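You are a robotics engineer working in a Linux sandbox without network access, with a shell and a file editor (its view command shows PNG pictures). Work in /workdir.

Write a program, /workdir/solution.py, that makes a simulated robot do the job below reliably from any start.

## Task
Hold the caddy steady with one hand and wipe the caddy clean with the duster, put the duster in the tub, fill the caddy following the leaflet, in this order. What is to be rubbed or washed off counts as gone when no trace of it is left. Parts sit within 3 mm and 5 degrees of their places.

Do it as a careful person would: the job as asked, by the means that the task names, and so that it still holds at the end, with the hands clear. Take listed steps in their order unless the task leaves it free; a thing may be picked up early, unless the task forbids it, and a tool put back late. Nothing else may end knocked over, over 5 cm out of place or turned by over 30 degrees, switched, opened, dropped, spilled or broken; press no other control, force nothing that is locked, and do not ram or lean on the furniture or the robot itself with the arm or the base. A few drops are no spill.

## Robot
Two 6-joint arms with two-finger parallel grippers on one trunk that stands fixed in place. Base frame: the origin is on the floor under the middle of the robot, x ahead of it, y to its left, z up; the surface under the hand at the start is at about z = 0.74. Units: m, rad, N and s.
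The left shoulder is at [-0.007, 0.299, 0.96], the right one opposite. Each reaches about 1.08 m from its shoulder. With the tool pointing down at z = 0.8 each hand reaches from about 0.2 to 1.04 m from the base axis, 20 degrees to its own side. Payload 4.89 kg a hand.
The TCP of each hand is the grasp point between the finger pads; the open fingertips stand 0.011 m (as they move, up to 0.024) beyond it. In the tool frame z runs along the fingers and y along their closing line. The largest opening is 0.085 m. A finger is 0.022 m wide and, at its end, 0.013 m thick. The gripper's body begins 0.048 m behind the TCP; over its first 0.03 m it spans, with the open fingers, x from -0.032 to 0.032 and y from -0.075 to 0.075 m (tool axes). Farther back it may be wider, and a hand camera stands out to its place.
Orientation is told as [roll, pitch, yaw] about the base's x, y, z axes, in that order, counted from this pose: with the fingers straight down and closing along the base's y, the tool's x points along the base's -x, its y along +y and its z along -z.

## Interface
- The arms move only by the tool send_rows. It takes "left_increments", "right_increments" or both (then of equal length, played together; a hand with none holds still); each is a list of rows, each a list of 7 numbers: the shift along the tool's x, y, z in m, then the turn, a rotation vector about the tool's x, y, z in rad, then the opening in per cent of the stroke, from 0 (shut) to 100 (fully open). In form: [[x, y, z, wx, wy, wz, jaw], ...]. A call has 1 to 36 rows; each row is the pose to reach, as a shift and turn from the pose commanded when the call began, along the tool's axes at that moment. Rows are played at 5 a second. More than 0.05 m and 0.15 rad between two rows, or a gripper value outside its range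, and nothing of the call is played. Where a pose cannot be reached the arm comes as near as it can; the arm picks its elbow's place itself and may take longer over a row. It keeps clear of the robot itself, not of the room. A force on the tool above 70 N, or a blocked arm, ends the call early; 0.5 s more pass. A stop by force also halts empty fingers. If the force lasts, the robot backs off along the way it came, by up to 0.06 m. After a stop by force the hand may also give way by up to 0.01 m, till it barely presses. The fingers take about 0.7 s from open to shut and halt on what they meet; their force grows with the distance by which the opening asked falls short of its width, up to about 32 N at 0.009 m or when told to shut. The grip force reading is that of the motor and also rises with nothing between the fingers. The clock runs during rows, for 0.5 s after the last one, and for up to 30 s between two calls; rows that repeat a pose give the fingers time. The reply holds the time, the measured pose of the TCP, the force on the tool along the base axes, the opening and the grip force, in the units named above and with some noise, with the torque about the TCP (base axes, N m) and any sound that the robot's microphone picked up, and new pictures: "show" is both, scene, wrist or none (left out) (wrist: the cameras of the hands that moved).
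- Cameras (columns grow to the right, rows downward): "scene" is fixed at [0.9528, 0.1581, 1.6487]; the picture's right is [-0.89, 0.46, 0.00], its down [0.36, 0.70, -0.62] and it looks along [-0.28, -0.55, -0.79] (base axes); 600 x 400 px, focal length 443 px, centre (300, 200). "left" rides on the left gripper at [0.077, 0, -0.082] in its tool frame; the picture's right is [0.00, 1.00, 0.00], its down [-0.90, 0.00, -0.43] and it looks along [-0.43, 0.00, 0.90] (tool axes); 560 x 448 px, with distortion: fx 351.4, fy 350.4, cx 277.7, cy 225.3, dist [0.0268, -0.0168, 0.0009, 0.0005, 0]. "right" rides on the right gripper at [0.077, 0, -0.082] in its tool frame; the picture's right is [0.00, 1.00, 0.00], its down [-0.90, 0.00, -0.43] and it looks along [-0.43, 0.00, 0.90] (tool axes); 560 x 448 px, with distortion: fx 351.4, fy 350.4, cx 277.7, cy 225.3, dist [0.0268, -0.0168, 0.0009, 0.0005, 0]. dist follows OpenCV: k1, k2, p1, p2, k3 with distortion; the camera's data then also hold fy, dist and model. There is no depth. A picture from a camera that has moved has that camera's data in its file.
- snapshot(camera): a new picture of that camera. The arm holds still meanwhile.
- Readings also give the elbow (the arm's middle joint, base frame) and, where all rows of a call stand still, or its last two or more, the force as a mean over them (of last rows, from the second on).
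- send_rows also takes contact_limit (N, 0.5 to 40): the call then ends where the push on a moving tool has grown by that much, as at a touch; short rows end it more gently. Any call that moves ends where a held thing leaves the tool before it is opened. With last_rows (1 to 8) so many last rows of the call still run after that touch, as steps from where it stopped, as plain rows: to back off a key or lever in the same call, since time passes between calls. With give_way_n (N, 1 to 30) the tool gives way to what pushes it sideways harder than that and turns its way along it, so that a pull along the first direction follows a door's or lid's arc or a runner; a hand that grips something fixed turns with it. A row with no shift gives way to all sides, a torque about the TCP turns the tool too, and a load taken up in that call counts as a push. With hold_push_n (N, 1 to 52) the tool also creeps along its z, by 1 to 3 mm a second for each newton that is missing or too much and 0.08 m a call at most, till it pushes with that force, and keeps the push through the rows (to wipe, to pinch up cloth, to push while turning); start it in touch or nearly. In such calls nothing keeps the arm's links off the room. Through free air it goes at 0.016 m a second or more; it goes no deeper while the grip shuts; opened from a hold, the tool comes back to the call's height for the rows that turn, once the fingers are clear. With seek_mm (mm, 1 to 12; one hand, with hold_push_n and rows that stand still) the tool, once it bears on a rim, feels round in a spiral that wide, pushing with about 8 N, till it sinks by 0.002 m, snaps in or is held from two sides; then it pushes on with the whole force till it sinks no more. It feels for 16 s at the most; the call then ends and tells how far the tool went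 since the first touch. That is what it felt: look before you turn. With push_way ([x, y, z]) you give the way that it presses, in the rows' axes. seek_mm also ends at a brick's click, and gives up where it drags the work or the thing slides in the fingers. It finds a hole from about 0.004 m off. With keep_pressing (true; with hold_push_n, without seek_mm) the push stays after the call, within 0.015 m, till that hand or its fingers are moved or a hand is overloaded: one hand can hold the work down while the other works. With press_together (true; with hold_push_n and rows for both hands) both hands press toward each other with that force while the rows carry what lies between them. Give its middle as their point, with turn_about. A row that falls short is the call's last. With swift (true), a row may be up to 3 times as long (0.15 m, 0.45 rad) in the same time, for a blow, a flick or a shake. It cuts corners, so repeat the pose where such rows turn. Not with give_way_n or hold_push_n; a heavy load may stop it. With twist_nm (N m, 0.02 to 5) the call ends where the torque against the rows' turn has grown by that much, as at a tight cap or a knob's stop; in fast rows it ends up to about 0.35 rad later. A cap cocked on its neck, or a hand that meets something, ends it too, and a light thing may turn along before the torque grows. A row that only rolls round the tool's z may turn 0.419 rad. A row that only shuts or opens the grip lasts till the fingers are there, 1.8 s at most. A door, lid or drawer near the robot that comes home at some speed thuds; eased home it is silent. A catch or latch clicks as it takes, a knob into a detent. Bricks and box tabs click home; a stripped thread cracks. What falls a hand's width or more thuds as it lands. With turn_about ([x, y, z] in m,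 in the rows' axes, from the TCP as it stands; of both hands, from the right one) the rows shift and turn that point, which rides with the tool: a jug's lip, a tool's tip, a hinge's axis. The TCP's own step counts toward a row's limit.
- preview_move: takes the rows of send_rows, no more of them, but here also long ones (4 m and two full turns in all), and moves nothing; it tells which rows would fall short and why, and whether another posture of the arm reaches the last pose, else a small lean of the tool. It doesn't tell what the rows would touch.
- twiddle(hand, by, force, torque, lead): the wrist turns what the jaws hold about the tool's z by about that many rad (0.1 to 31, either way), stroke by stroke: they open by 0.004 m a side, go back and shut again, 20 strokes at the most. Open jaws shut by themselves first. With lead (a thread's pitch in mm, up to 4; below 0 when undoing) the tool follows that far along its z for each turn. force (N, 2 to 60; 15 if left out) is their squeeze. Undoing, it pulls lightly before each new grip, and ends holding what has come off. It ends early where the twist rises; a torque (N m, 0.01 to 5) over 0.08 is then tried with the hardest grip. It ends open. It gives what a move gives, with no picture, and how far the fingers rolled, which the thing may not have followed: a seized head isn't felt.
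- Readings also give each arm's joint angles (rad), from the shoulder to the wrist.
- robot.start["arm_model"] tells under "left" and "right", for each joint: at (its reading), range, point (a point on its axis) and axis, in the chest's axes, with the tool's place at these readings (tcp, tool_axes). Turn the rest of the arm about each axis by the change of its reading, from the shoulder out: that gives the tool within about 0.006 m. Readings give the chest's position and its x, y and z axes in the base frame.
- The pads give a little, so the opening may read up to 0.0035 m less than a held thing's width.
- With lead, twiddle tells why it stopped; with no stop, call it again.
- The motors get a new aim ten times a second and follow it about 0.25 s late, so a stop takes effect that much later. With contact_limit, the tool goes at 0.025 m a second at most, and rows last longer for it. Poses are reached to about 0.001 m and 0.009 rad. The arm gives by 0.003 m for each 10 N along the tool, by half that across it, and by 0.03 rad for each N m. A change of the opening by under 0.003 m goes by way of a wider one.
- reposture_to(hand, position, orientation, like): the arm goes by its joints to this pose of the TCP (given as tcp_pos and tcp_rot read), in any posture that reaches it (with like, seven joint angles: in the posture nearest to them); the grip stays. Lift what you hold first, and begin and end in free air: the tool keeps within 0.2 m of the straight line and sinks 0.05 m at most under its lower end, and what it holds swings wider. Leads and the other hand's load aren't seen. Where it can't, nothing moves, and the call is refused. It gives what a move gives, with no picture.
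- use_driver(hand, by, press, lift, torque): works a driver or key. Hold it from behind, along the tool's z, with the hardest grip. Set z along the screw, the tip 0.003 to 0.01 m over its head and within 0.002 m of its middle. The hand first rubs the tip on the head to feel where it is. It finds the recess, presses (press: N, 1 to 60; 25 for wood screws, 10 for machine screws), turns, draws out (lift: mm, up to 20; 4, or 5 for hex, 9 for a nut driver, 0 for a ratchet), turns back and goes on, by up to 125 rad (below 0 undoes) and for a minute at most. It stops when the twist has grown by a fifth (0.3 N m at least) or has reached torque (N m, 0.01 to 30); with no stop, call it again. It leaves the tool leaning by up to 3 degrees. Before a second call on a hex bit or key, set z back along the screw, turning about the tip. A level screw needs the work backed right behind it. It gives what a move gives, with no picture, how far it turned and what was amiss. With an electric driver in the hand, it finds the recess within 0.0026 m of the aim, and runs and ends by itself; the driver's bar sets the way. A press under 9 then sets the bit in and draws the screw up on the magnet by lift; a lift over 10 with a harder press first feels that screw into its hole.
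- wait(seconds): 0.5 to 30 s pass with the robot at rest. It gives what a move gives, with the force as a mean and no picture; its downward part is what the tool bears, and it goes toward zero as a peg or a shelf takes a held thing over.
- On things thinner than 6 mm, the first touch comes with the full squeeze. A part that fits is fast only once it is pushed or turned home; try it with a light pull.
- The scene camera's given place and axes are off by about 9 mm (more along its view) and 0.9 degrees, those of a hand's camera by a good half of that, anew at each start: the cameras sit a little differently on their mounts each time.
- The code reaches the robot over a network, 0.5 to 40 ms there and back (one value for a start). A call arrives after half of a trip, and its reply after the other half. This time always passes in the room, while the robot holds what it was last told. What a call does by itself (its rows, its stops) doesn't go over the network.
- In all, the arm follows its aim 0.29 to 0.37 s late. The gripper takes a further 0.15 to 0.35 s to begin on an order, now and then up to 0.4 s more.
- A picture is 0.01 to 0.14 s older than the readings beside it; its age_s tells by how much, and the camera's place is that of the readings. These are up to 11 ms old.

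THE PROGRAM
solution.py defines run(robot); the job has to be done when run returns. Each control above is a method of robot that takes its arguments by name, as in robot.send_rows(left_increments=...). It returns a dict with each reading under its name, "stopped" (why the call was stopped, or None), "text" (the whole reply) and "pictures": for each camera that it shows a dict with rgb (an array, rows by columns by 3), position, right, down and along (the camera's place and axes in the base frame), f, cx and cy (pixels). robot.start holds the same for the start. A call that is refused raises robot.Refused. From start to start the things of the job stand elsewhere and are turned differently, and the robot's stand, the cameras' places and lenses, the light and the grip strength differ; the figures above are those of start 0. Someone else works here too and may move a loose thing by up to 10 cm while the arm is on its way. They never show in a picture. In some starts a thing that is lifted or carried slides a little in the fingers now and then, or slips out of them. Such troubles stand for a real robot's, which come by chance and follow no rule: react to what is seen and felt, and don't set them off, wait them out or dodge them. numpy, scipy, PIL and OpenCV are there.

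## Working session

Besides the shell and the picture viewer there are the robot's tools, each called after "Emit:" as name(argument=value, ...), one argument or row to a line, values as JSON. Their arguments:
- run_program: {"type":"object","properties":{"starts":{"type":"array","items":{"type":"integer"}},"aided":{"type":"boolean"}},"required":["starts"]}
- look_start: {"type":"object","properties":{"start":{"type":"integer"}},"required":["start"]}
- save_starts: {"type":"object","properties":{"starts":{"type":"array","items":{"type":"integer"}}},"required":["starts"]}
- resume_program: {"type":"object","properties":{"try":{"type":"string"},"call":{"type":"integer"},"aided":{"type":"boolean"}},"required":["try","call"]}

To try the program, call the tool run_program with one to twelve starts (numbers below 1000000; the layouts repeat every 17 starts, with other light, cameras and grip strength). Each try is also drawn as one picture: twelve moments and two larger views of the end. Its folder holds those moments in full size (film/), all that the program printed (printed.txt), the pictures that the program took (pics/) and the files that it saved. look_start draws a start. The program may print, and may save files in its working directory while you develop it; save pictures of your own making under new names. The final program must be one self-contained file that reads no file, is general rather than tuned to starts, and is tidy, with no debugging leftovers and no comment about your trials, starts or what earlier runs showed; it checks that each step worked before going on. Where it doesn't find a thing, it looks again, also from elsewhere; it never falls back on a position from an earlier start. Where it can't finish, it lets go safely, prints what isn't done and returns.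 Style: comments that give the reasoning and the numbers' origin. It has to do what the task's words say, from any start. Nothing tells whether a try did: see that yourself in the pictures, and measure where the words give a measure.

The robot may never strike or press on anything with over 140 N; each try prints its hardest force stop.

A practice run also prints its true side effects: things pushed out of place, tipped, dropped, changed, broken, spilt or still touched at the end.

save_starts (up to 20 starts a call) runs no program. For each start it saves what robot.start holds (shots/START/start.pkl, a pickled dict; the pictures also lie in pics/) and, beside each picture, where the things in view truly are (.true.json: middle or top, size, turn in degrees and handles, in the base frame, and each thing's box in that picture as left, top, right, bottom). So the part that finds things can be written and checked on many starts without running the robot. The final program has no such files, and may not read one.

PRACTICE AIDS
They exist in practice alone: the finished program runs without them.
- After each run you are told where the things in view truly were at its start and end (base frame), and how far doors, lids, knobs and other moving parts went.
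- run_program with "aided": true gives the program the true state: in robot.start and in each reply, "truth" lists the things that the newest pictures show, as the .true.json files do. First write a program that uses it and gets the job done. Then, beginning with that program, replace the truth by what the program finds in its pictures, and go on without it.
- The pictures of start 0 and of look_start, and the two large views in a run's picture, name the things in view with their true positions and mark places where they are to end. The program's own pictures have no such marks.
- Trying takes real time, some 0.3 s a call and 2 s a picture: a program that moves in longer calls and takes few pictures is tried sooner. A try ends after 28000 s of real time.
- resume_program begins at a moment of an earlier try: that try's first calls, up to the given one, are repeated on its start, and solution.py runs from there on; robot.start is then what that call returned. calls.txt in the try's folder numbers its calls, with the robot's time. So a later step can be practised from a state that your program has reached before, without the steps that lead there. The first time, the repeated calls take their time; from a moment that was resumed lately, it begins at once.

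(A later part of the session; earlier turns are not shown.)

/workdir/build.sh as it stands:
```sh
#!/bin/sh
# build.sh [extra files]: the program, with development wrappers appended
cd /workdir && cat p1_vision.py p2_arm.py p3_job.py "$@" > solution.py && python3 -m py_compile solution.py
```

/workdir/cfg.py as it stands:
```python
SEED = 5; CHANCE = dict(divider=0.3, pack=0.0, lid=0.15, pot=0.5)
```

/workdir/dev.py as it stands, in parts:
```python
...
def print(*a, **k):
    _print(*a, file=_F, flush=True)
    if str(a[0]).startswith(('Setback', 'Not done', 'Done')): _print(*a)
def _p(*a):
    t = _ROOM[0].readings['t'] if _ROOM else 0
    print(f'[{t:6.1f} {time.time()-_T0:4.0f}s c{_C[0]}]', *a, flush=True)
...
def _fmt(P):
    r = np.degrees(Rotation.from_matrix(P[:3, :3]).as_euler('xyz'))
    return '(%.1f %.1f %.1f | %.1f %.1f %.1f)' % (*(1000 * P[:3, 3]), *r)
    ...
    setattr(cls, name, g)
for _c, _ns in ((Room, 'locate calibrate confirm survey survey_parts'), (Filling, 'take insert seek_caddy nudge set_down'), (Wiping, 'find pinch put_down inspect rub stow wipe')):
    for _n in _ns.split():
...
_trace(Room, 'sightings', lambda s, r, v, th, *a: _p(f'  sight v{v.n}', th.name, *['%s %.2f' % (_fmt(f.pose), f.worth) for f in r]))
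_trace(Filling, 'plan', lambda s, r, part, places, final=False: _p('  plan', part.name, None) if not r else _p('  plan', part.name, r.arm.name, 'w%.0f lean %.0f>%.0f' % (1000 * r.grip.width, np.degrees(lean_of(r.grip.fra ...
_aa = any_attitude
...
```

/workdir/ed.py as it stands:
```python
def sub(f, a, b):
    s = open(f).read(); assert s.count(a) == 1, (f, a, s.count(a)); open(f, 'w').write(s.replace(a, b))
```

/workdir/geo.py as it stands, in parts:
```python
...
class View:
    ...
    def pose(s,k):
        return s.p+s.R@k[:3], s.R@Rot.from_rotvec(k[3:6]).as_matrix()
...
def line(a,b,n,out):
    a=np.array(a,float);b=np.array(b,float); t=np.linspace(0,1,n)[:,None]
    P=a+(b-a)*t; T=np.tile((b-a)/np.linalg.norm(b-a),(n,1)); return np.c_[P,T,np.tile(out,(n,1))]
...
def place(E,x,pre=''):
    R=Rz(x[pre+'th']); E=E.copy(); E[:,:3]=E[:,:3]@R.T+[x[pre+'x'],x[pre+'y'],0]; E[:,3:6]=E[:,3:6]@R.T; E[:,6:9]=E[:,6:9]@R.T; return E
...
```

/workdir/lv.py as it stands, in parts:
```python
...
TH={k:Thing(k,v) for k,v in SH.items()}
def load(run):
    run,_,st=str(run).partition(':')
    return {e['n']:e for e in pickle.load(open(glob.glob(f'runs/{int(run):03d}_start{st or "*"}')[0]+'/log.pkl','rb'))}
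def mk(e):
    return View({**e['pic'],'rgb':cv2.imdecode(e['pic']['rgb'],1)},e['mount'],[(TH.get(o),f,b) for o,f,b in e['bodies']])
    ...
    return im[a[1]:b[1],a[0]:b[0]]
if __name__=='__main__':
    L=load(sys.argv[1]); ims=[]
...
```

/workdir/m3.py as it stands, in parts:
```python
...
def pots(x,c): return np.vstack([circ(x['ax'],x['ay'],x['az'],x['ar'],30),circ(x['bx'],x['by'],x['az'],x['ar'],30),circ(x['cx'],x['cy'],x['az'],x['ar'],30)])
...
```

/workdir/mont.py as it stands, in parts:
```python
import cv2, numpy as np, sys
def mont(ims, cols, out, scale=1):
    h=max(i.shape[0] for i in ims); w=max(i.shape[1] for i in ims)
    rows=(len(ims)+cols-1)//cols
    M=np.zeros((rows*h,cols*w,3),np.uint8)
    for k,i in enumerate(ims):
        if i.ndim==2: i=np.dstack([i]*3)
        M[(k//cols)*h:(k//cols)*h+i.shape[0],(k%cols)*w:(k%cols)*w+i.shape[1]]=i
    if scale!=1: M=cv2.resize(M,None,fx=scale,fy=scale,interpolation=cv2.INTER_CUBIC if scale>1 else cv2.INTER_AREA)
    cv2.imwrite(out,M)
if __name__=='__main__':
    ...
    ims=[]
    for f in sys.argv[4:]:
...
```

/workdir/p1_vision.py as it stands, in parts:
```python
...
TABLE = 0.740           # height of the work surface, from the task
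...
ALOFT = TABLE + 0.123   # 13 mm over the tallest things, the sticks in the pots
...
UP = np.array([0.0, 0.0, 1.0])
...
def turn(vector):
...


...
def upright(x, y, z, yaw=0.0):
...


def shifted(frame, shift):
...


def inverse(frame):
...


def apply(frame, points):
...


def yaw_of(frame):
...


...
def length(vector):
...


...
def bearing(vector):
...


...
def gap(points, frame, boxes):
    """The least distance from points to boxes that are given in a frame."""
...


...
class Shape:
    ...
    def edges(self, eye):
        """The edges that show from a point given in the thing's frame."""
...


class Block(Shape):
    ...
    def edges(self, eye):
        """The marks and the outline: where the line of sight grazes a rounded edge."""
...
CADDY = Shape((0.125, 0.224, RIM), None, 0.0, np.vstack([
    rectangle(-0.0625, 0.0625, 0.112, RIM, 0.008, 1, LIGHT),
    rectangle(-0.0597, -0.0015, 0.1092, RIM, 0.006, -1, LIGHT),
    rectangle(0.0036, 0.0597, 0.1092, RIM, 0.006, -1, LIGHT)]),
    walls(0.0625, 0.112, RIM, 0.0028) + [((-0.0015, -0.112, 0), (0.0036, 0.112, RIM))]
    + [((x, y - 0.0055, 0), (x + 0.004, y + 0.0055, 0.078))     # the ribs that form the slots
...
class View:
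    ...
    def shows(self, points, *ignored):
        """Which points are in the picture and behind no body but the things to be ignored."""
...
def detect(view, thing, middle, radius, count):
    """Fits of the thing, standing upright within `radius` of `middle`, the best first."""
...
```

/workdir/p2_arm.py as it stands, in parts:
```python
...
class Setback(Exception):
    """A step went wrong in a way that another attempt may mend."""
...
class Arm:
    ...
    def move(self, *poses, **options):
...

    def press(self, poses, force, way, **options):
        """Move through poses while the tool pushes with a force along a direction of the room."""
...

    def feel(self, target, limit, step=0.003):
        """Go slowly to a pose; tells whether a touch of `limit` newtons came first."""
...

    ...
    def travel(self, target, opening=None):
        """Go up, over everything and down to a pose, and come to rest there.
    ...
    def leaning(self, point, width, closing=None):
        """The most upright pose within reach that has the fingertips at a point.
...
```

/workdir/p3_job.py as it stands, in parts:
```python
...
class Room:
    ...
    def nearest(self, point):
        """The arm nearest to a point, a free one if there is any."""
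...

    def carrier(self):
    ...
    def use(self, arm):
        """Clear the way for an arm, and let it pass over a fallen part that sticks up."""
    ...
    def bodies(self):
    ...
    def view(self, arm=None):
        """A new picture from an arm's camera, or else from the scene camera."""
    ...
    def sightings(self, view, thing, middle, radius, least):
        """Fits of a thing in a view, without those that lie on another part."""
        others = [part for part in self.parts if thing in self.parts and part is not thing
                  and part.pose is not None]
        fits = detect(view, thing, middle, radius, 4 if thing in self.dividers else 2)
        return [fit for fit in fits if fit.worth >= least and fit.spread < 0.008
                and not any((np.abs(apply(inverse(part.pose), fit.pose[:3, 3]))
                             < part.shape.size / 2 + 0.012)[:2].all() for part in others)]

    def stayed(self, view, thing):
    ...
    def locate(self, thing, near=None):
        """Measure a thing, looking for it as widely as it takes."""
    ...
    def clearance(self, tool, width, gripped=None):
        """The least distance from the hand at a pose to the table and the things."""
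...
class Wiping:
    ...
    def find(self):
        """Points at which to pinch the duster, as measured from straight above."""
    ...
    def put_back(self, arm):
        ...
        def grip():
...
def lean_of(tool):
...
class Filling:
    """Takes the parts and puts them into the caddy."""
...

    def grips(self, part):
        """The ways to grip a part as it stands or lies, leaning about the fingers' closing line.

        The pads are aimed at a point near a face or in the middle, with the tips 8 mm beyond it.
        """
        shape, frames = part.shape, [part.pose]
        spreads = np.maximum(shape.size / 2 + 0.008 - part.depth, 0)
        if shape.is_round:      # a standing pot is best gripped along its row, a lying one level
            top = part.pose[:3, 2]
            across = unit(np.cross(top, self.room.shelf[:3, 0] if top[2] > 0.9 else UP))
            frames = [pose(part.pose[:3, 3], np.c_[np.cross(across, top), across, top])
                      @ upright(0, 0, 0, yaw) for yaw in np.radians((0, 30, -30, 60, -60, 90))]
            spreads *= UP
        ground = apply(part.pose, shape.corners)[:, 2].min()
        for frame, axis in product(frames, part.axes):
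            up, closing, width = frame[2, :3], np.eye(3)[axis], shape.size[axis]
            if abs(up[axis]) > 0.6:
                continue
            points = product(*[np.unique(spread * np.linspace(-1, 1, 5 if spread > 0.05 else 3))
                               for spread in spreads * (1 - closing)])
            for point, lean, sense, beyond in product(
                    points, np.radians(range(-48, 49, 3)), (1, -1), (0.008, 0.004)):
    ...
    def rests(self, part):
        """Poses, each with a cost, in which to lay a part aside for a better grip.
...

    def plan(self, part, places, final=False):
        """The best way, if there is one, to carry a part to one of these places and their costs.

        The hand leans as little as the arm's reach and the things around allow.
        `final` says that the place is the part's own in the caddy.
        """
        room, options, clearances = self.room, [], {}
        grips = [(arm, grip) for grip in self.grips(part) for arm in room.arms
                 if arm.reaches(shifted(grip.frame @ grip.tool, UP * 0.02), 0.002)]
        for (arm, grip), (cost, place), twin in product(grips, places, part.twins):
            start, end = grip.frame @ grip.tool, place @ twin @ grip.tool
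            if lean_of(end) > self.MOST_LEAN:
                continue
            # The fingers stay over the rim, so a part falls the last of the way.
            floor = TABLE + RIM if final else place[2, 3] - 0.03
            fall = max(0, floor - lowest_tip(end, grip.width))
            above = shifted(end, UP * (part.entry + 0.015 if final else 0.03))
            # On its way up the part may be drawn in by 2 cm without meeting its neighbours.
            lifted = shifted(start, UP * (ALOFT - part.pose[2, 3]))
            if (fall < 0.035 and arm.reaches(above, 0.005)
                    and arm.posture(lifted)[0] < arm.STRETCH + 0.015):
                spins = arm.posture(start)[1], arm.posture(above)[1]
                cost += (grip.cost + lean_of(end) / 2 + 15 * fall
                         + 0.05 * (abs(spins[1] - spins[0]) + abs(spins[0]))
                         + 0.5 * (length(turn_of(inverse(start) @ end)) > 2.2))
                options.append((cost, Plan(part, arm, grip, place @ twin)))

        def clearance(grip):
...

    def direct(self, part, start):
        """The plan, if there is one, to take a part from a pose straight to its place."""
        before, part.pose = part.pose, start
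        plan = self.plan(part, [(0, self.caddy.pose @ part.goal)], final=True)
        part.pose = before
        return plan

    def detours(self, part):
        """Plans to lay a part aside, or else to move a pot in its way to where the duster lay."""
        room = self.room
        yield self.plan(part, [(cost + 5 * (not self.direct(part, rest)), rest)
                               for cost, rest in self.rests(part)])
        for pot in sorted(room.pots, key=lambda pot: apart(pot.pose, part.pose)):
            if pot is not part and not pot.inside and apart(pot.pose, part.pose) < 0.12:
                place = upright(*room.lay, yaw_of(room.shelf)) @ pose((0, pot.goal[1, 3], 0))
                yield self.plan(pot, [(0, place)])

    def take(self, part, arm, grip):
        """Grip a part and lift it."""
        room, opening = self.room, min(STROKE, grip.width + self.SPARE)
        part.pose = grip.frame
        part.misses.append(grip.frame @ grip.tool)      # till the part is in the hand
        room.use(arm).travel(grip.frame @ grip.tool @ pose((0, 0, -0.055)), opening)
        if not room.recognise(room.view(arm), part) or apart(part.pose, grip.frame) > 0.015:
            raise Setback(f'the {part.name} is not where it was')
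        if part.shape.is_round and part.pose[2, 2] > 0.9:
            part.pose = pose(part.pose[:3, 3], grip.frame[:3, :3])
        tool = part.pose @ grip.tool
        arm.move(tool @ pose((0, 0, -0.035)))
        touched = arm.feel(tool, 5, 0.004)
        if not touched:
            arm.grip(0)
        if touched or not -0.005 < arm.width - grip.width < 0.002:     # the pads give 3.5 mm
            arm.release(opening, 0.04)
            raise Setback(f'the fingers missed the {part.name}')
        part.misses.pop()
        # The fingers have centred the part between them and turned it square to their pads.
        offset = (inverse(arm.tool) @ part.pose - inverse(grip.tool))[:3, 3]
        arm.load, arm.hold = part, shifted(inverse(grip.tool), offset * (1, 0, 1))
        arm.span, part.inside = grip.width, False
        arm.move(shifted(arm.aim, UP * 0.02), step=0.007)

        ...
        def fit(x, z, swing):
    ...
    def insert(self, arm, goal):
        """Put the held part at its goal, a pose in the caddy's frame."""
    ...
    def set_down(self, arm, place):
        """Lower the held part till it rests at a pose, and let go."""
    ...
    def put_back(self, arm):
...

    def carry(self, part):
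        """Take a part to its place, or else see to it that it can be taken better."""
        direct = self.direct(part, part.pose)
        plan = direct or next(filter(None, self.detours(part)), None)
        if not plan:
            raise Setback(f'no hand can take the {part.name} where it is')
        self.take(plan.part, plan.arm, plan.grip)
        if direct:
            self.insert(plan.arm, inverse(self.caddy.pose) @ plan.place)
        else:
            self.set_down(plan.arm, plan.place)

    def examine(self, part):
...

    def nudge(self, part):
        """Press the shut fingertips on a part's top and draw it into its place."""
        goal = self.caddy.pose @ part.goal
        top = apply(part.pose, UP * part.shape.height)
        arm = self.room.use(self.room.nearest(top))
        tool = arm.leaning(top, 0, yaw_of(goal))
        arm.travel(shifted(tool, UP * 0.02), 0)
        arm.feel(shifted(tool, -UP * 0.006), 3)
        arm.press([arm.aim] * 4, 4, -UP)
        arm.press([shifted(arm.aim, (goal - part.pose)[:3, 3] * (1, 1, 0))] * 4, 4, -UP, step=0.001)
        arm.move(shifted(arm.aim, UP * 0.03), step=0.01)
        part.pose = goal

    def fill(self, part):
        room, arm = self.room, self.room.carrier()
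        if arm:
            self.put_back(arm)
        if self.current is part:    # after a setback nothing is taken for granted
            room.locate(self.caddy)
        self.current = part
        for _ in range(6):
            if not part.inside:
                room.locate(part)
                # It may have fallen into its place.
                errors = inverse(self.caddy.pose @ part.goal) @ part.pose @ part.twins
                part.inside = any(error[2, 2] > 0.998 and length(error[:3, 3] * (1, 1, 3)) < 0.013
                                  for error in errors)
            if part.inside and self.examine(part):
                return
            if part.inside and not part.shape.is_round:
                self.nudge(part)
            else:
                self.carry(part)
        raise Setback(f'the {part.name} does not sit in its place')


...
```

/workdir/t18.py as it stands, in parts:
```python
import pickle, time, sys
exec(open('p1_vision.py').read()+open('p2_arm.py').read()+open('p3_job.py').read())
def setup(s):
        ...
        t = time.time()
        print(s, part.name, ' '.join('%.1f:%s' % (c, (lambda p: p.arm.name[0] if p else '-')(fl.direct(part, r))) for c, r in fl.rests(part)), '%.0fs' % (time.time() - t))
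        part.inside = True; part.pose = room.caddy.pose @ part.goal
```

```bash
cd /workdir; for s in 35 36; do grep -B12 -A14 -m1 "slipped" runs/030_start$s/log.txt | cut -c1-200; echo; done; grep -A14 -m1 "slipped" runs/030_start38/log.txt | cut -c1-200; grep -A14 "purple pot slipped" runs/030_start50/log.txt | cut -c1-200; grep -h "left the tool" runs/030*/log.txt | wc -l
```

```text
[ 142.8  188s c58]   fit v20 <genexpr> divider (721.7 187.6 759.5 | 0.0 0.0 91.8) d (-0.0 0.0 -2.0 | 0.0 0.0 -0.0) sup 0.43 sh 0.41 col 0.00 w 0.17 sp 0.46
[ 142.8  189s c58]   check divider True [ 0.  -0.   0.9]
[ 142.8  189s c58] locate divider
[ 142.8  189s c58] confirm divider 
[ 147.6  192s c60]   fit v21 recognise divider (961.1 8.7 745.0 | 0.0 0.0 0.4) d (-0.5 -0.4 0.0 | 0.0 0.0 1.3) sup 1.00 sh 0.97 col 1.00 w 1.00 sp 0.22
[ 147.6  197s c60]   plan divider right w56 lean 24>24 tip [ 3.  0. 61.] to (719.4 261.6 743.5 | 0.0 0.0 91.8) True
[ 147.6  197s c60] take divider right 
[ 163.6  205s c65]   fit v22 recognise divider (961.7 8.5 745.0 | 0.0 0.0 0.8) d (0.6 -0.2 0.0 | 0.0 0.0 0.4) sup 0.98 sh 0.87 col 0.95 w 0.98 sp 0.20
[ 167.1  207s c67]   feel False err [-0.7  1.3 -1. ] F [0.8, -0.5, 0.3]
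[ 169.2  208s c68]   grip 0 0.0565 28.5
[ 170.4  209s c69] insert right 
[ 170.4  210s c70]   reply send_rows stopped in row 10 (right hand): the held thing left the tool; the commanded pose is now the measured one ['heard']
Setback: the divider slipped out of the right hand
[ 172.9  210s c70] locate caddy
[ 172.9  210s c70] confirm caddy 
[ 183.7  217s c74]   fit v23 recognise caddy (750.9 224.5 740.0 | 0.0 0.0 1.8) d (-0.2 -1.0 0.0 | 0.0 0.0 0.0) sup 0.84 sh 0.99 col 1.00 w 0.84 sp 0.09
[ 183.7  218s c74]   fit v23 stayed caddy (751.0 224.6 740.0 | 0.0 0.0 1.8) d (0.0 0.1 0.0 | 0.0 0.0 -0.0) sup 0.98 sh 0.99 col 1.00 w 0.98 sp 0.08
[ 183.7  218s c74] locate divider
[ 183.7  218s c74] confirm divider 
[ 186.8  221s c76]   fit v24 recognise divider (883.7 81.0 862.9 | -1.1 5.9 39.2) d (6.1 -9.5 0.4 | -0.8 -0.1 8.1) sup 0.19 sh 1.00 col 0.00 w 0.08 sp 2.27
[ 186.8  221s c76]   fit v24 recognise divider (882.5 81.6 862.8 | -1.1 5.9 41.3) d (5.4 -8.4 0.2 | -1.1 -0.1 10.2) sup 0.20 sh 1.00 col 0.00 w 0.08 sp 4.79
[ 186.8  224s c76]   sight v24 divider
[ 189.7  229s c78]   sight v25 divider
[ 213.7  261s c87] STUDY 26 divider [ 0.939 -0.015  0.77 ] (array([0.925, 0.022, 0.784]), array([-0.28, -0.02,  0.96]), np.float64(0.91)) [([0.925, 0.021, 0.782], 16), ([0.723, 0.187, 0.782], 0)]
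[ 213.7  279s c87]   plan divider None
[ 213.7  280s c87]   plan divider left w56 lean 45>45 tip [ 6.  0. 14.] to (719.2 260.6 819.5 | 180.0 0.0 91.8) True
[ 213.7  281s c87]   plan divider left w5 lean 48>42 tip [ 0.  5. 62.] to (719.2 260.6 743.5 | 0.0 0.0 -88.2) True

[  89.5  144s c30]   sight v13 divider (953.8 8.6 745.0 | 0.0 0.0 -0.9) 1.00 (953.7 -78.0 745.0 | 0.0 0.0 0.2) 0.95
[  89.5  146s c30]   sight v13 divider (953.7 -78.0 745.0 | 0.0 0.0 0.2) 0.95
[  89.5  146s c30] locate divider
[  89.5  146s c30] confirm divider 
[  92.8  148s c32]   fit v14 recognise divider (953.8 -77.7 745.0 | 0.0 0.0 -0.3) d (0.1 0.3 0.0 | 0.0 0.0 -0.5) sup 1.00 sh 1.00 col 0.98 w 1.00 sp 0.21
[  92.8  151s c32]   plan divider right w56 lean 12>12 tip [ 2.  0. 60.] to (703.3 224.0 743.5 | 0.0 0.0 76.9) True
[  92.8  151s c32] take divider right 
[  96.8  153s c34]   fit v15 recognise divider (953.8 -77.6 745.0 | 0.0 0.0 0.2) d (-0.1 0.1 0.0 | 0.0 0.0 0.5) sup 1.00 sh 1.00 col 1.00 w 1.00 sp 0.13
[ 100.1  155s c36]   feel False err [-0.  -0.1  0.2] F [0.3, 0.5, -0.7]
[ 102.1  156s c37]   grip 0 0.0565 35.2
[ 103.3  157s c38] insert right 
[ 103.3  159s c39]   reply send_rows stopped in row 19 (right hand): the held thing left the tool; the commanded pose is now the measured one []
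Setback: the divider slipped out of the right hand
[ 107.5  159s c39] locate caddy
[ 107.5  159s c39] confirm caddy 
[ 118.4  166s c43]   fit v16 recognise caddy (741.1 253.3 740.0 | 0.0 0.0 -12.8) d (-0.4 0.2 0.0 | 0.0 0.0 0.3) sup 0.84 sh 0.92 col 1.00 w 0.84 sp 0.08
[ 118.4  166s c43]   fit v16 stayed caddy (741.1 253.4 740.0 | 0.0 0.0 -12.8) d (-0.0 0.0 0.0 | 0.0 0.0 0.0) sup 0.91 sh 0.92 col 1.00 w 0.91 sp 0.08
[ 118.4  166s c43] locate divider
[ 118.4  166s c43] confirm divider 
[ 120.9  169s c45]   fit v17 recognise divider (706.0 229.9 861.3 | -0.2 0.1 75.9) d (5.6 -1.0 0.0 | 0.0 0.0 -1.1) sup 0.00 sh 1.00 col 0.00 w 0.00 sp 9.28
[ 120.9  169s c45]   fit v17 recognise divider (706.0 229.9 861.3 | -0.2 0.1 75.9) d (5.6 -1.0 0.0 | 0.0 0.0 -1.1) sup 0.00 sh 1.00 col 0.00 w 0.00 sp 9.28
[ 120.9  171s c45]   sight v17 divider
[ 123.9  175s c47]   sight v18 divider (690.1 259.1 745.0 | 0.0 0.0 167.5) 0.82
[ 123.9  175s c47] confirm divider 
[ 126.8  178s c49]   fit v19 recognise divider (689.8 259.9 745.0 | 0.0 0.0 166.9) d (0.4 -0.7 0.0 | 0.0 0.0 -0.6) sup 0.59 sh 0.36 col 0.88 w 0.59 sp 0.51
[ 126.8  178s c49]   fit v19 recognise divider (689.7 259.9 745.3 | 0.0 0.0 166.9) d (0.5 -0.7 0.3 | 0.0 0.0 -0.5) sup 0.59 sh 0.36 col 0.88 w 0.59 sp 3.44
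[ 126.8  178s c49]   fit v19 stayed divider (689.8 259.7 745.0 | 0.0 0.0 167.2) d (0.4 -0.5 0.0 | 0.0 0.0 -0.3) sup 0.73 sh 0.35 col 0.88 w 0.73 sp 0.54

Setback: the divider slipped out of the right hand
[ 114.4  164s c44] locate caddy
[ 114.4  164s c44] confirm caddy 
[ 125.2  172s c48]   fit v18 recognise caddy (758.0 245.3 740.0 | 0.0 0.0 6.7) d (-0.1 0.3 0.0 | 0.0 0.0 0.2) sup 0.85 sh 1.00 col 1.00 w 0.85 sp 0.09
[ 125.2  173s c48]   fit v18 stayed caddy (758.1 245.3 740.0 | 0.0 0.0 6.7) d (0.0 0.1 0.0 | 0.0 0.0 -0.0) sup 0.97 sh 1.00 col 1.00 w 0.97 sp 0.08
[ 125.2  173s c48] locate divider
[ 125.2  173s c48] confirm divider 
[ 136.0  179s c51]   fit v19 recognise divider (882.9 -9.2 865.3 | -1.0 3.6 22.9) d (-7.6 -0.4 -0.5 | 0.2 0.1 -2.9) sup 0.19 sh 1.00 col 0.16 w 0.11 sp 0.82
[ 136.0  179s c51]   fit v19 recognise divider (873.8 -12.1 871.0 | -1.0 3.6 27.9) d (-17.3 0.9 4.6 | -0.1 -0.0 2.0) sup 0.22 sh 1.00 col 0.31 w 0.16 sp 1.96
[ 136.0  181s c51]   sight v19 divider
[ 138.9  185s c53]   sight v20 divider
[ 154.0  205s c60] STUDY 21 divider [ 0.921 -0.07   0.77 ] (array([ 0.921, -0.057,  0.779]), array([-0.55,  0.13,  0.83]), np.float64(0.84)) [([0.953, 0.008, 0.783], 0), ([0.921, -0.059, 0.778], 34)]
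[ 154.0  237s c60]   plan divider None
[ 154.0  238s c60]   plan divider left w56 lean 45>45 tip [ 6.  0. 14.] to (732.0 205.0 819.5 | 180.0 0.0 96.7) True
[ 154.0  240s c60]   plan divider left w5 lean 48>42 tip [ 0.  5. 62.] to (732.0 205.0 743.5 | 0.0 0.0 -83.3) True
Setback: the purple pot slipped out of the right hand
[ 386.2  467s c166] locate caddy
[ 386.2  467s c166] confirm caddy 
[ 389.6  470s c168]   fit v47 recognise caddy (685.9 -334.0 740.0 | 0.0 0.0 -54.1) d (0.2 0.0 0.0 | 0.0 0.0 0.1) sup 0.86 sh 0.49 col 1.00 w 0.86 sp 0.10
[ 389.6  470s c168]   fit v47 stayed caddy (685.9 -334.1 740.0 | 0.0 0.0 -54.1) d (0.0 -0.0 0.0 | 0.0 0.0 -0.0) sup 0.94 sh 0.49 col 1.00 w 0.94 sp 0.10
[ 389.6  470s c168] locate purple pot
[ 389.6  470s c168] confirm purple pot 
[ 392.4  472s c170]   fit v48 recognise purple pot (604.8 -409.1 863.7 | -0.2 -0.1 -52.8) d (-0.9 -2.8 -0.0 | -0.0 0.0 -0.0) sup 0.15 sh 1.00 col 0.02 w 0.06 sp 0.39
[ 392.4  472s c170]   fit v48 recognise purple pot (604.9 -409.1 863.3 | -0.2 -0.1 -52.8) d (-0.9 -2.7 -0.5 | -0.0 0.0 -0.0) sup 0.15 sh 1.00 col 0.02 w 0.06 sp 3.94
[ 392.4  472s c170]   sight v48 purple pot
[ 394.8  475s c172]   sight v49 purple pot
[ 408.7  496s c179] STUDY 50 purple pot [ 0.572 -0.405  0.77 ] (array([ 0.568, -0.405,  0.766]), array([-0.59,  0.81, -0.04]), np.float64(0.92)) [([0.566, -0.402, 0.766], 92)]
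[ 408.7  498s c179]   plan purple pot None
[ 408.7  506s c179]   plan purple pot right w51 lean 0>0 tip [ 0.  0. 80.] to (607.8 -352.7 743.5 | 0.0 0.0 -54.1) True
[ 408.7  507s c179]   plan purple pot None
2
```

```bash
cd /workdir; python3 lv.py 30:36 '[18,19,20]' 3 1; cp my/a.png my/a1.png; python3 lv.py 30:50 '[50,51,52]' 3 1; cp my/a.png my/a2.png; python3 lv.py 30:35 '[26,27,28]' 3 1; cp my/a.png my/a3.png; python3 -c "
import cv2,numpy as np
cv2.imwrite('my/a.png',np.vstack([cv2.imread(f'my/a{i}.png') for i in (1,2,3)]))"; grep -A45 "fit v19 stayed" runs/030_start36/log.txt | grep -v "True$" | cut -c1-200 | head -24;  grep -A30 "STUDY 50" runs/030_start50/log.txt | grep -v "True$" | cut -c1-200 | head -24
```

```text
[ 126.8  178s c49]   fit v19 stayed divider (689.8 259.7 745.0 | 0.0 0.0 167.2) d (0.4 -0.5 0.0 | 0.0 0.0 -0.3) sup 0.73 sh 0.35 col 0.88 w 0.73 sp 0.54
[ 126.8  221s c49]   plan divider None
[ 126.8  273s c49]   plan divider None
Setback: no hand can take the divider where it is
[ 126.8  273s c49] locate caddy
[ 126.8  273s c49] confirm caddy 
[ 158.6  286s c51]   fit v20 recognise caddy (740.9 253.4 740.0 | 0.0 0.0 -12.8) d (-0.2 -0.0 0.0 | 0.0 0.0 -0.1) sup 0.87 sh 0.97 col 1.00 w 0.87 sp 0.08
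[ 158.6  286s c51]   fit v20 stayed caddy (741.0 253.4 740.0 | 0.0 0.0 -12.9) d (0.0 0.0 0.0 | 0.0 0.0 -0.0) sup 0.97 sh 0.97 col 1.00 w 0.97 sp 0.08
[ 158.6  286s c51] locate divider
[ 158.6  286s c51] confirm divider 
[ 160.7  288s c53]   fit v21 recognise divider (689.9 261.1 745.0 | 0.0 0.0 167.0) d (0.2 -1.4 0.0 | 0.0 0.0 -0.2) sup 0.53 sh 0.35 col 0.92 w 0.53 sp 0.70
[ 160.7  288s c53]   fit v21 recognise divider (689.9 262.4 746.2 | 0.0 0.0 167.0) d (0.5 -2.7 1.2 | 0.0 0.0 -0.2) sup 0.53 sh 0.35 col 0.95 w 0.53 sp 4.47
[ 160.7  288s c53]   fit v21 stayed divider (689.8 260.5 745.0 | 0.0 0.0 167.2) d (0.1 -0.8 0.0 | 0.0 0.0 0.0) sup 0.85 sh 0.35 col 0.90 w 0.85 sp 0.44
[ 160.7  319s c53]   plan divider None
[ 408.7  496s c179] STUDY 50 purple pot [ 0.572 -0.405  0.77 ] (array([ 0.568, -0.405,  0.766]), array([-0.59,  0.81, -0.04]), np.float64(0.92)) [([0.566, -0.402, 0.766], 92)]
[ 408.7  498s c179]   plan purple pot None
[ 408.7  507s c179]   plan purple pot None
[ 408.7  509s c179]   plan purple pot None
[ 408.7  516s c179]   plan purple pot None
[ 408.7  519s c179]   plan purple pot None
[ 408.7  521s c179]   plan purple pot None
[ 408.7  524s c179]   plan purple pot None
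[ 408.7  551s c179]   plan purple pot None
Setback: no hand can take the purple pot where it is
[ 408.7  551s c179] locate caddy
[ 408.7  551s c179] confirm caddy 
[ 443.0  564s c181]   fit v53 recognise caddy (685.8 -334.1 740.0 | 0.0 0.0 -54.1) d (-0.1 -0.1 0.0 | 0.0 0.0 0.0) sup 0.87 sh 0.50 col 1.00 w 0.87 sp 0.09
[ 443.0  565s c181]   fit v53 stayed caddy (685.8 -334.1 740.0 | 0.0 0.0 -54.2) d (0.0 -0.0 0.0 | 0.0 0.0 -0.0) sup 0.97 sh 0.50 col 1.00 w 0.97 sp 0.09
[ 443.0  565s c181] locate purple pot
[ 443.0  565s c181] confirm purple pot 
[ 445.8  567s c183]   fit v54 recognise purple pot (595.5 -443.4 768.3 | 93.8 -59.3 -147.7) d (0.7 -0.3 0.5 | -0.6 0.0 0.0) sup 0.83 sh 0.83 col 0.09 w 0.41 sp 1.19
[ 445.8  569s c183]   plan purple pot None
[ 445.8  576s c183]   plan purple pot None
[ 445.8  578s c183]   plan purple pot None
[ 445.8  582s c183]   plan purple pot None
[ 445.8  583s c183]   plan purple pot None
[ 445.8  585s c183]   plan purple pot None
```

View /workdir/my/a.png

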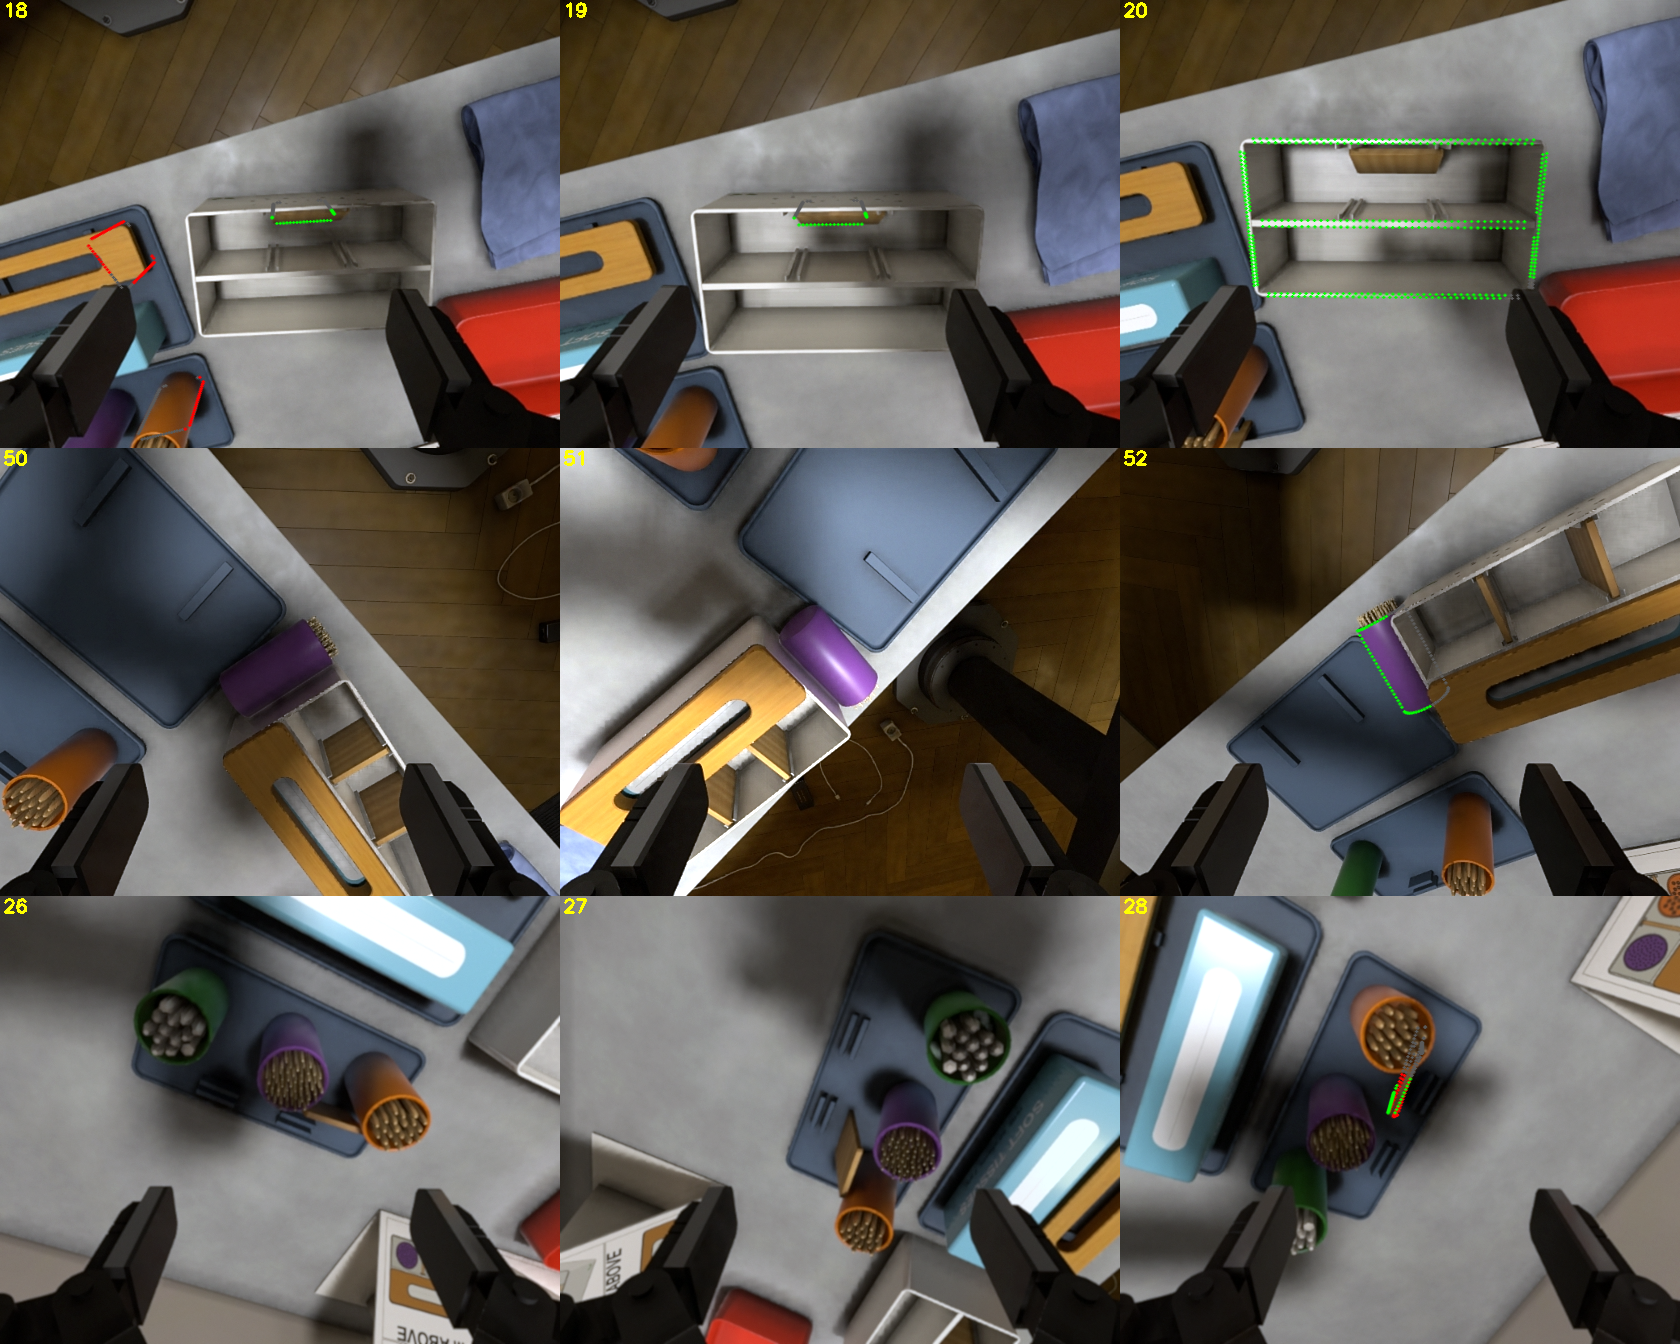

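```bash
cd /workdir; cat > t19.py <<'E'
import sys; sys.argv=['x']
exec(open('lv.py').read().split("if __name__")[0])
import collections
for run in sorted(glob.glob('runs/02[23]_*')+glob.glob('runs/030_*')):
    L={e['n']:e for e in pickle.load(open(run+'/log.pkl','rb'))}; out=[]
    for n,e in L.items():
        seen=set()
        for name,who,g,P,w in e['fits']:
            if who=='detect' and w>=0.6 and name not in('caddy','tub') and e['mount'] is not None:
                k=(name,tuple((P[:2,3]/0.02).round()))
                if k in seen: continue
                seen.add(k); v=mk(e); ed=TH[name].shape.edges((inverse(P)@v.camera)[:3,3])
                sh=v.shows(apply(P,ed[:,:3]),TH[name]).mean()
                if sh<0.7: out.append('%d:%s %.2f/%.2f'%(n,name[:4],sh,w))
    print(run[5:],' '.join(out))
E
python3 t19.py
```

```text
022_start0 28:gree 0.53/0.80
022_start10 23:gree 0.58/0.75
022_start11 22:gree 0.60/0.73
022_start16 39:divi 0.52/1.00 39:divi 0.39/0.67 50:divi 0.26/0.99
022_start2 23:divi 0.36/0.67
022_start4 23:gree 0.69/0.77Traceback (most recent call last):
  File "/workdir/t19.py", line 5, in <module>
    L={e['n']:e for e in pickle.load(open(run+'/log.pkl','rb'))}; out=[]
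                                     ~~~~^^^^^^^^^^^^^^^^^^^^^
FileNotFoundError: [Errno 2] No such file or directory: 'runs/022_start7/log.pkl'
```

```bash
cd /workdir; sed -i "s|    L={e|    if not glob.glob(run+'/log.pkl'): continue\n    L={e|" t19.py; python3 t19.py; du -sh runs; df -h . | tail -1
```

```text
022_start0 28:gree 0.53/0.80
022_start10 23:gree 0.58/0.75
022_start11 22:gree 0.60/0.73
022_start16 39:divi 0.52/1.00 39:divi 0.39/0.67 50:divi 0.26/0.99
022_start2 23:divi 0.36/0.67
022_start4 23:gree 0.69/0.77
022_start8 
023_start17 29:gree 0.63/0.76
023_start18 25:gree 0.64/0.69 25:gree 0.65/0.73
023_start20 
023_start22 22:gree 0.61/0.70
023_start23 22:gree 0.60/0.73
023_start26 
023_start29 
023_start33 
030_start34 25:gree 0.67/0.81
030_start35 14:gree 0.53/0.82
030_start36 12:gree 0.60/0.85 18:divi 0.38/0.82 26:divi 0.25/0.99
030_start38 13:gree 0.67/0.72
030_start43 
030_start50 
030_start51 24:divi 0.48/1.00 24:divi 0.42/1.00 25:divi 0.41/1.00
030_start60 
1.8G	runs
/dev/vda        252G  3.3G   78G   4% /
```

```bash
cd /workdir; python3 - <<'E'
from ed import sub
f='p3_job.py'
sub(f, '''        """Fits of a thing in a view, without those that lie on another part."""
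        others = [part for part in self.parts if thing in self.parts and part is not thing
                  and part.pose is not None]
        fits = detect(view, thing, middle, radius, 4 if thing in self.dividers else 2)
        return [fit for fit in fits if fit.worth >= least and fit.spread < 0.008
                and not any((np.abs(apply(inverse(part.pose), fit.pose[:3, 3]))
                             < part.shape.size / 2 + 0.012)[:2].all() for part in others)]
''', '''        """Fits of an upright thing in a view."""
        fits = [fit for fit in detect(view, thing, middle, radius, 2 + 2 * (thing in self.dividers))
                if fit.worth >= least and fit.spread < 0.008]
        if thing not in self.parts:
            return fits
        # Where less than half of a part shows, a fallen one can pass for an upright one.
        others = [part for part in self.parts if part is not thing and part.pose is not None]
        return [fit for fit in fits if fit.share > 0.45 and not any(
            (np.abs(apply(inverse(part.pose), fit.pose[:3, 3])) < part.shape.size / 2 + 0.012)[:2]
            .all() for part in others)]
''')
sub(f, '''    def grips(self, part):
        """The ways to grip a part as it stands or lies, leaning about the fingers' closing line.
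''', '''    def grips(self, part, start):
        """The ways to grip a part at a pose, leaning about the fingers' closing line.
''')
sub(f, "shape, frames = part.shape, [part.pose]", "shape, frames = part.shape, [start]")
sub(f, '''            top = part.pose[:3, 2]
''', '''            top = start[:3, 2]
''')
sub(f, '''            frames = [pose(part.pose[:3, 3], np.c_[np.cross(across, top), across, top])
                      @ upright(0, 0, 0, yaw) for yaw in np.radians((0, 30, -30, 60, -60, 90))]
''', '''            yaws = (0, 30, -30, 60, -60, 90) if top[2] > 0.7 else (0, 15, -15, 30, -30)
            frames = [pose(start[:3, 3], np.c_[np.cross(across, top), across, top])
                      @ upright(0, 0, 0, yaw) for yaw in np.radians(yaws)]
''')
sub(f, "ground = apply(part.pose, shape.corners)[:, 2].min()", "ground = apply(start, shape.corners)[:, 2].min()")
sub(f, '''    def plan(self, part, places, final=False):
        """The best way, if there is one, to carry a part to one of these places and their costs.

        The hand leans as little as the arm's reach and the things around allow.
        `final` says that the place is the part's own in the caddy.
        """
        room, options, clearances = self.room, [], {}
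        grips = [(arm, grip) for grip in self.grips(part) for arm in room.arms
''', '''    def plan(self, part, frame, places=None):
        """The best way, if there is one, to carry a part from a pose to its place in the caddy.

        With `places`, pairs of a cost and a pose, it is carried to one of those instead.
        The hand leans as little as the arm's reach and the things around allow.
        """
        room, options, clearances, final = self.room, [], {}, places is None
        places = [(0, self.caddy.pose @ part.goal)] if final else places
        grips = [(arm, grip) for grip in self.grips(part, frame) for arm in room.arms
''')
sub(f, "UP * (ALOFT - part.pose[2, 3]))", "UP * (ALOFT - frame[2, 3]))")
sub(f, '''    def direct(self, part, start):
        """The plan, if there is one, to take a part from a pose straight to its place."""
        before, part.pose = part.pose, start
        plan = self.plan(part, [(0, self.caddy.pose @ part.goal)], final=True)
        part.pose = before
        return plan

''', '')
sub(f, '''        yield self.plan(part, [(cost + 5 * (not self.direct(part, rest)), rest)
                               for cost, rest in self.rests(part)])
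''', '''        # A rest from which the part cannot go straight on into the caddy is the last choice.
        yield self.plan(part, part.pose, [(cost + 5 * (not self.plan(part, rest)), rest)
                                          for cost, rest in self.rests(part)])
''')
sub(f, "yield self.plan(pot, [(0, place)])", "yield self.plan(pot, pot.pose, [(0, place)])")
sub(f, '''        direct = self.direct(part, part.pose)
        plan = direct or next(filter(None, self.detours(part)), None)
        if not plan:
            raise Setback(f'no hand can take the {part.name} where it is')
        self.take(plan.part, plan.arm, plan.grip)
        if direct:
            self.insert(plan.arm, inverse(self.caddy.pose) @ plan.place)
        else:
            self.set_down(plan.arm, plan.place)
''', '''        if plan := self.plan(part, part.pose):
            self.take(part, plan.arm, plan.grip)
            self.insert(plan.arm, inverse(self.caddy.pose) @ plan.place)
        elif plan := next(filter(None, self.detours(part)), None):
            self.take(plan.part, plan.arm, plan.grip)
            self.set_down(plan.arm, plan.place)
        else:
            self.drag(part, self.way_out(part))
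''')
sub(f, '''    def take(self, part, arm, grip):''', '''    def way_out(self, part):
        """The nearest pose to which a part can be dragged to get the fingers round it.

        A pot is drawn along its axis, or it would roll from under the fingertips. Nothing
        is drawn towards the table's front edge, or any closer to a thing that it is near.
        """
        room, start = self.room, part.pose
        others = [(frame, boxes) for thing, frame, boxes in room.bodies() if thing is not part]

        def gaps(shift):
            points = apply(start, part.shape.points) + shift
            return np.array([gap(points, frame, boxes) for frame, boxes in others])

        count = 2 if part.shape.is_round else 8
        for distance, k in product((0.03, 0.06, 0.09), range(count)):
            angle = bearing(start[:3, 2]) + 2 * np.pi * k / count
            shift = turn(UP * angle) @ (distance, 0, 0)
            if shift @ room.shelf[:3, 0] > -0.3 * distance and all(
                    (gaps(shift * share) > np.minimum(gaps(0) - 0.004, 0.005)).all()
                    for share in (0.25, 0.5, 0.75, 1)):
                if self.plan(part, shifted(start, shift), list(self.rests(part))):
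                    return shifted(start, shift)
        raise Setback(f'no hand can take the {part.name} where it is')

    def take(self, part, arm, grip):''')
sub(f, '''    def nudge(self, part):
        """Press the shut fingertips on a part's top and draw it into its place."""
        goal = self.caddy.pose @ part.goal
        top = apply(part.pose, UP * part.shape.height)
        arm = self.room.use(self.room.nearest(top))
        tool = arm.leaning(top, 0, yaw_of(goal))
        arm.travel(shifted(tool, UP * 0.02), 0)
        arm.feel(shifted(tool, -UP * 0.006), 3)
        arm.press([arm.aim] * 4, 4, -UP)
        arm.press([shifted(arm.aim, (goal - part.pose)[:3, 3] * (1, 1, 0))] * 4, 4, -UP, step=0.001)
        arm.move(shifted(arm.aim, UP * 0.03), step=0.01)
        part.pose = goal

''', '')
sub(f, '''    def carry(self, part):''', '''    def drag(self, part, goal):
        """Press the shut fingertips on a part's top and draw it to a pose."""
        room, shift = self.room, (goal - part.pose)[:3, 3] * (1, 1, 0)
        points = apply(part.pose, part.shape.points)
        top = points[points[:, 2] > points[:, 2].max() - 0.012]
        top = np.append(top[:, :2].mean(0), top[:, 2].max())
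        arm = room.use(room.nearest(top))
        tool = max((arm.leaning(top, 0, yaw_of(self.caddy.pose) + yaw) for yaw in (0, np.pi / 2)),
                   key=lambda tool: min(room.clearance(tool, 0, part), 0.004))
        arm.travel(shifted(tool, UP * 0.02), 0)
        if arm.feel(shifted(tool, -UP * 0.015), 3):
            arm.press([arm.aim] * 4, 4, -UP)
            arm.press([shifted(arm.aim, shift)] * 4, 4, -UP, step=0.001 + length(shift) / 25)
            part.pose = goal
        arm.move(shifted(arm.aim, UP * 0.03), step=0.01)

    def carry(self, part):''')
sub(f, "                self.nudge(part)", "                self.drag(part, self.caddy.pose @ part.goal)")
sub('dev.py', "seek_caddy nudge set_down", "seek_caddy drag way_out set_down")
sub('dev.py', "lambda s, r, part, places, final=False: _p('  plan', part.name, None) if not r else", "lambda s, r, part, frame, places=None: None if frame is not part.pose else _p('  plan', part.name, None) if not r else")
sub('dev.py', "_fmt(r.place), final))", "_fmt(r.place), places is None))")
E
cat > skip.py <<'E'
_job = job
def job(room, wiping, filling):
    s = _job(room, wiping, filling)
    def lay(): room.locate(room.tub); room.lay = wiping.find()[0]
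    return s[:1] + [('lay', lay)] + s[2:-5]
_att = attempt
def attempt(step):
    if not _att(step): print('Not done: step', getattr(step, 'args', [None])[0] and step.args[0].name)
    if _ROOM[0].carrier() is None: return True
    return _att(lambda: Filling(_ROOM[0]).put_back(_ROOM[0].carrier()))
E
sed -i 's/k = int(rng.integers(1, 7 if part.name == .divider. and rng.random() < 0.6 else len(rows) - 2))/k = int(rng.integers(3, min(19, len(rows) - 1)))/' drop.py; grep -n "k = int" drop.py | cut -c1-120; awk 'length>100' p?_*.py; python3 --version; sed -i 's/fl.direct(part, r)/fl.plan(part, r)/' t18.py
cat > t20.py <<'E'
exec(open('t18.py').read().split('rng =')[0])
room, fl = setup(0)
room.caddy.pose = upright(0.6858, -0.3341, TABLE, np.radians(-54.1)); room.shelf = upright(0.527, -0.579, TABLE + 0.005, np.radians(-43))
for p, q in zip(room.pots, ((0.596, -0.645), (0.668, -0.594), (0.545, -0.72))): p.pose = upright(*q, TABLE + 0.005)
for p in (room.pack, room.lid, *room.dividers): p.inside = True; p.pose = room.caddy.pose @ p.goal
pot = room.pots[0]; pot.pose = pose((0.568, -0.405, 0.766), turn(UP * np.arctan2(0.81, -0.59)) @ turn((0, np.pi / 2, 0))) @ pose(-pot.shape.middle)
print('gap', gap(apply(pot.pose, pot.shape.points), room.caddy.pose, CADDY.boxes))
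t = time.time(); print(bool(fl.plan(pot, pot.pose, list(fl.rests(pot)))), time.time() - t); print((fl.way_out(pot) - pot.pose)[:3, 3], time.time() - t)
# dividers in the front compartment
room, fl = setup(1)
room.caddy.pose = C = upright(0.741, 0.253, TABLE, np.radians(-13)); room.shelf = upright(0.777, -0.035, TABLE + 0.005, 0); room.pack.pose = room.shelf.copy(); room.lay = np.array([0.724, 0.524, TABLE])
for p, q in zip(room.pots, (-0.035, 0.053, -0.123)): p.pose = upright(0.877, q, TABLE + 0.005)
d = room.dividers[0]
for long_edge in (1, 0):
  for y in (0, 0.075, -0.075):
    for tilt in (-12, -25, -40, 20, 40):
        R = turn((0, np.radians(tilt), 0)) @ (turn((np.pi / 2, 0, 0)) if long_edge else np.eye(3))
        P = pose((0, y * (0.9 if long_edge else 1), 0), R) @ pose(-d.shape.middle); c = apply(P, d.shape.corners)
        P = shifted(P, ((-0.0557 if long_edge else -0.0597) - c[:, 0].min() if tilt < 0 else (-0.0055 if long_edge else -0.0015) - c[:, 0].max(), 0, 0.0035 - c[:, 2].min()))
        d.pose = C @ P; t = time.time(); p = fl.plan(d, d.pose, list(fl.rests(d)))
        print(long_edge, y, tilt, p and (p.arm.name, p.grip.width, round(np.degrees(lean_of(p.grip.frame @ p.grip.tool)))), '%.0fs' % (time.time() - t), flush=True)
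E
timeout 570 python3 t20.py
```

```text
14:            k = int(rng.integers(3, min(19, len(rows) - 1))); _print('DROP', part.name); _p('DROP', part.name, k, len
Python 3.13.15
gap 0.0
False 35.0242702960968
[ 0.01766295 -0.02424913  0.        ] 55.97918200492859
1 0 -12 None 55s
1 0 -25 None 47s
1 0 -40 ('left', np.float64(0.076), 3) 11s
1 0 20 None 41s
1 0 40 ('left', np.float64(0.076), 3) 8s
1 0.075 -12 None 48s
1 0.075 -25 None 38s
1 0.075 -40 None 11s
1 0.075 20 None 44s
1 0.075 40 None 14s
1 -0.075 -12 None 61s
1 -0.075 -25 None 57s
1 -0.075 -40 None 11s
1 -0.075 20 None 56s
```

```bash
cd /workdir; echo "SEED = 6; CHANCE = dict(divider=0.8, pack=0.3, lid=0.3, pot=0.7)" > cfg.py; ./build.sh dev.py skip.py drop.py cfg.py
```

```text
(no output)
```

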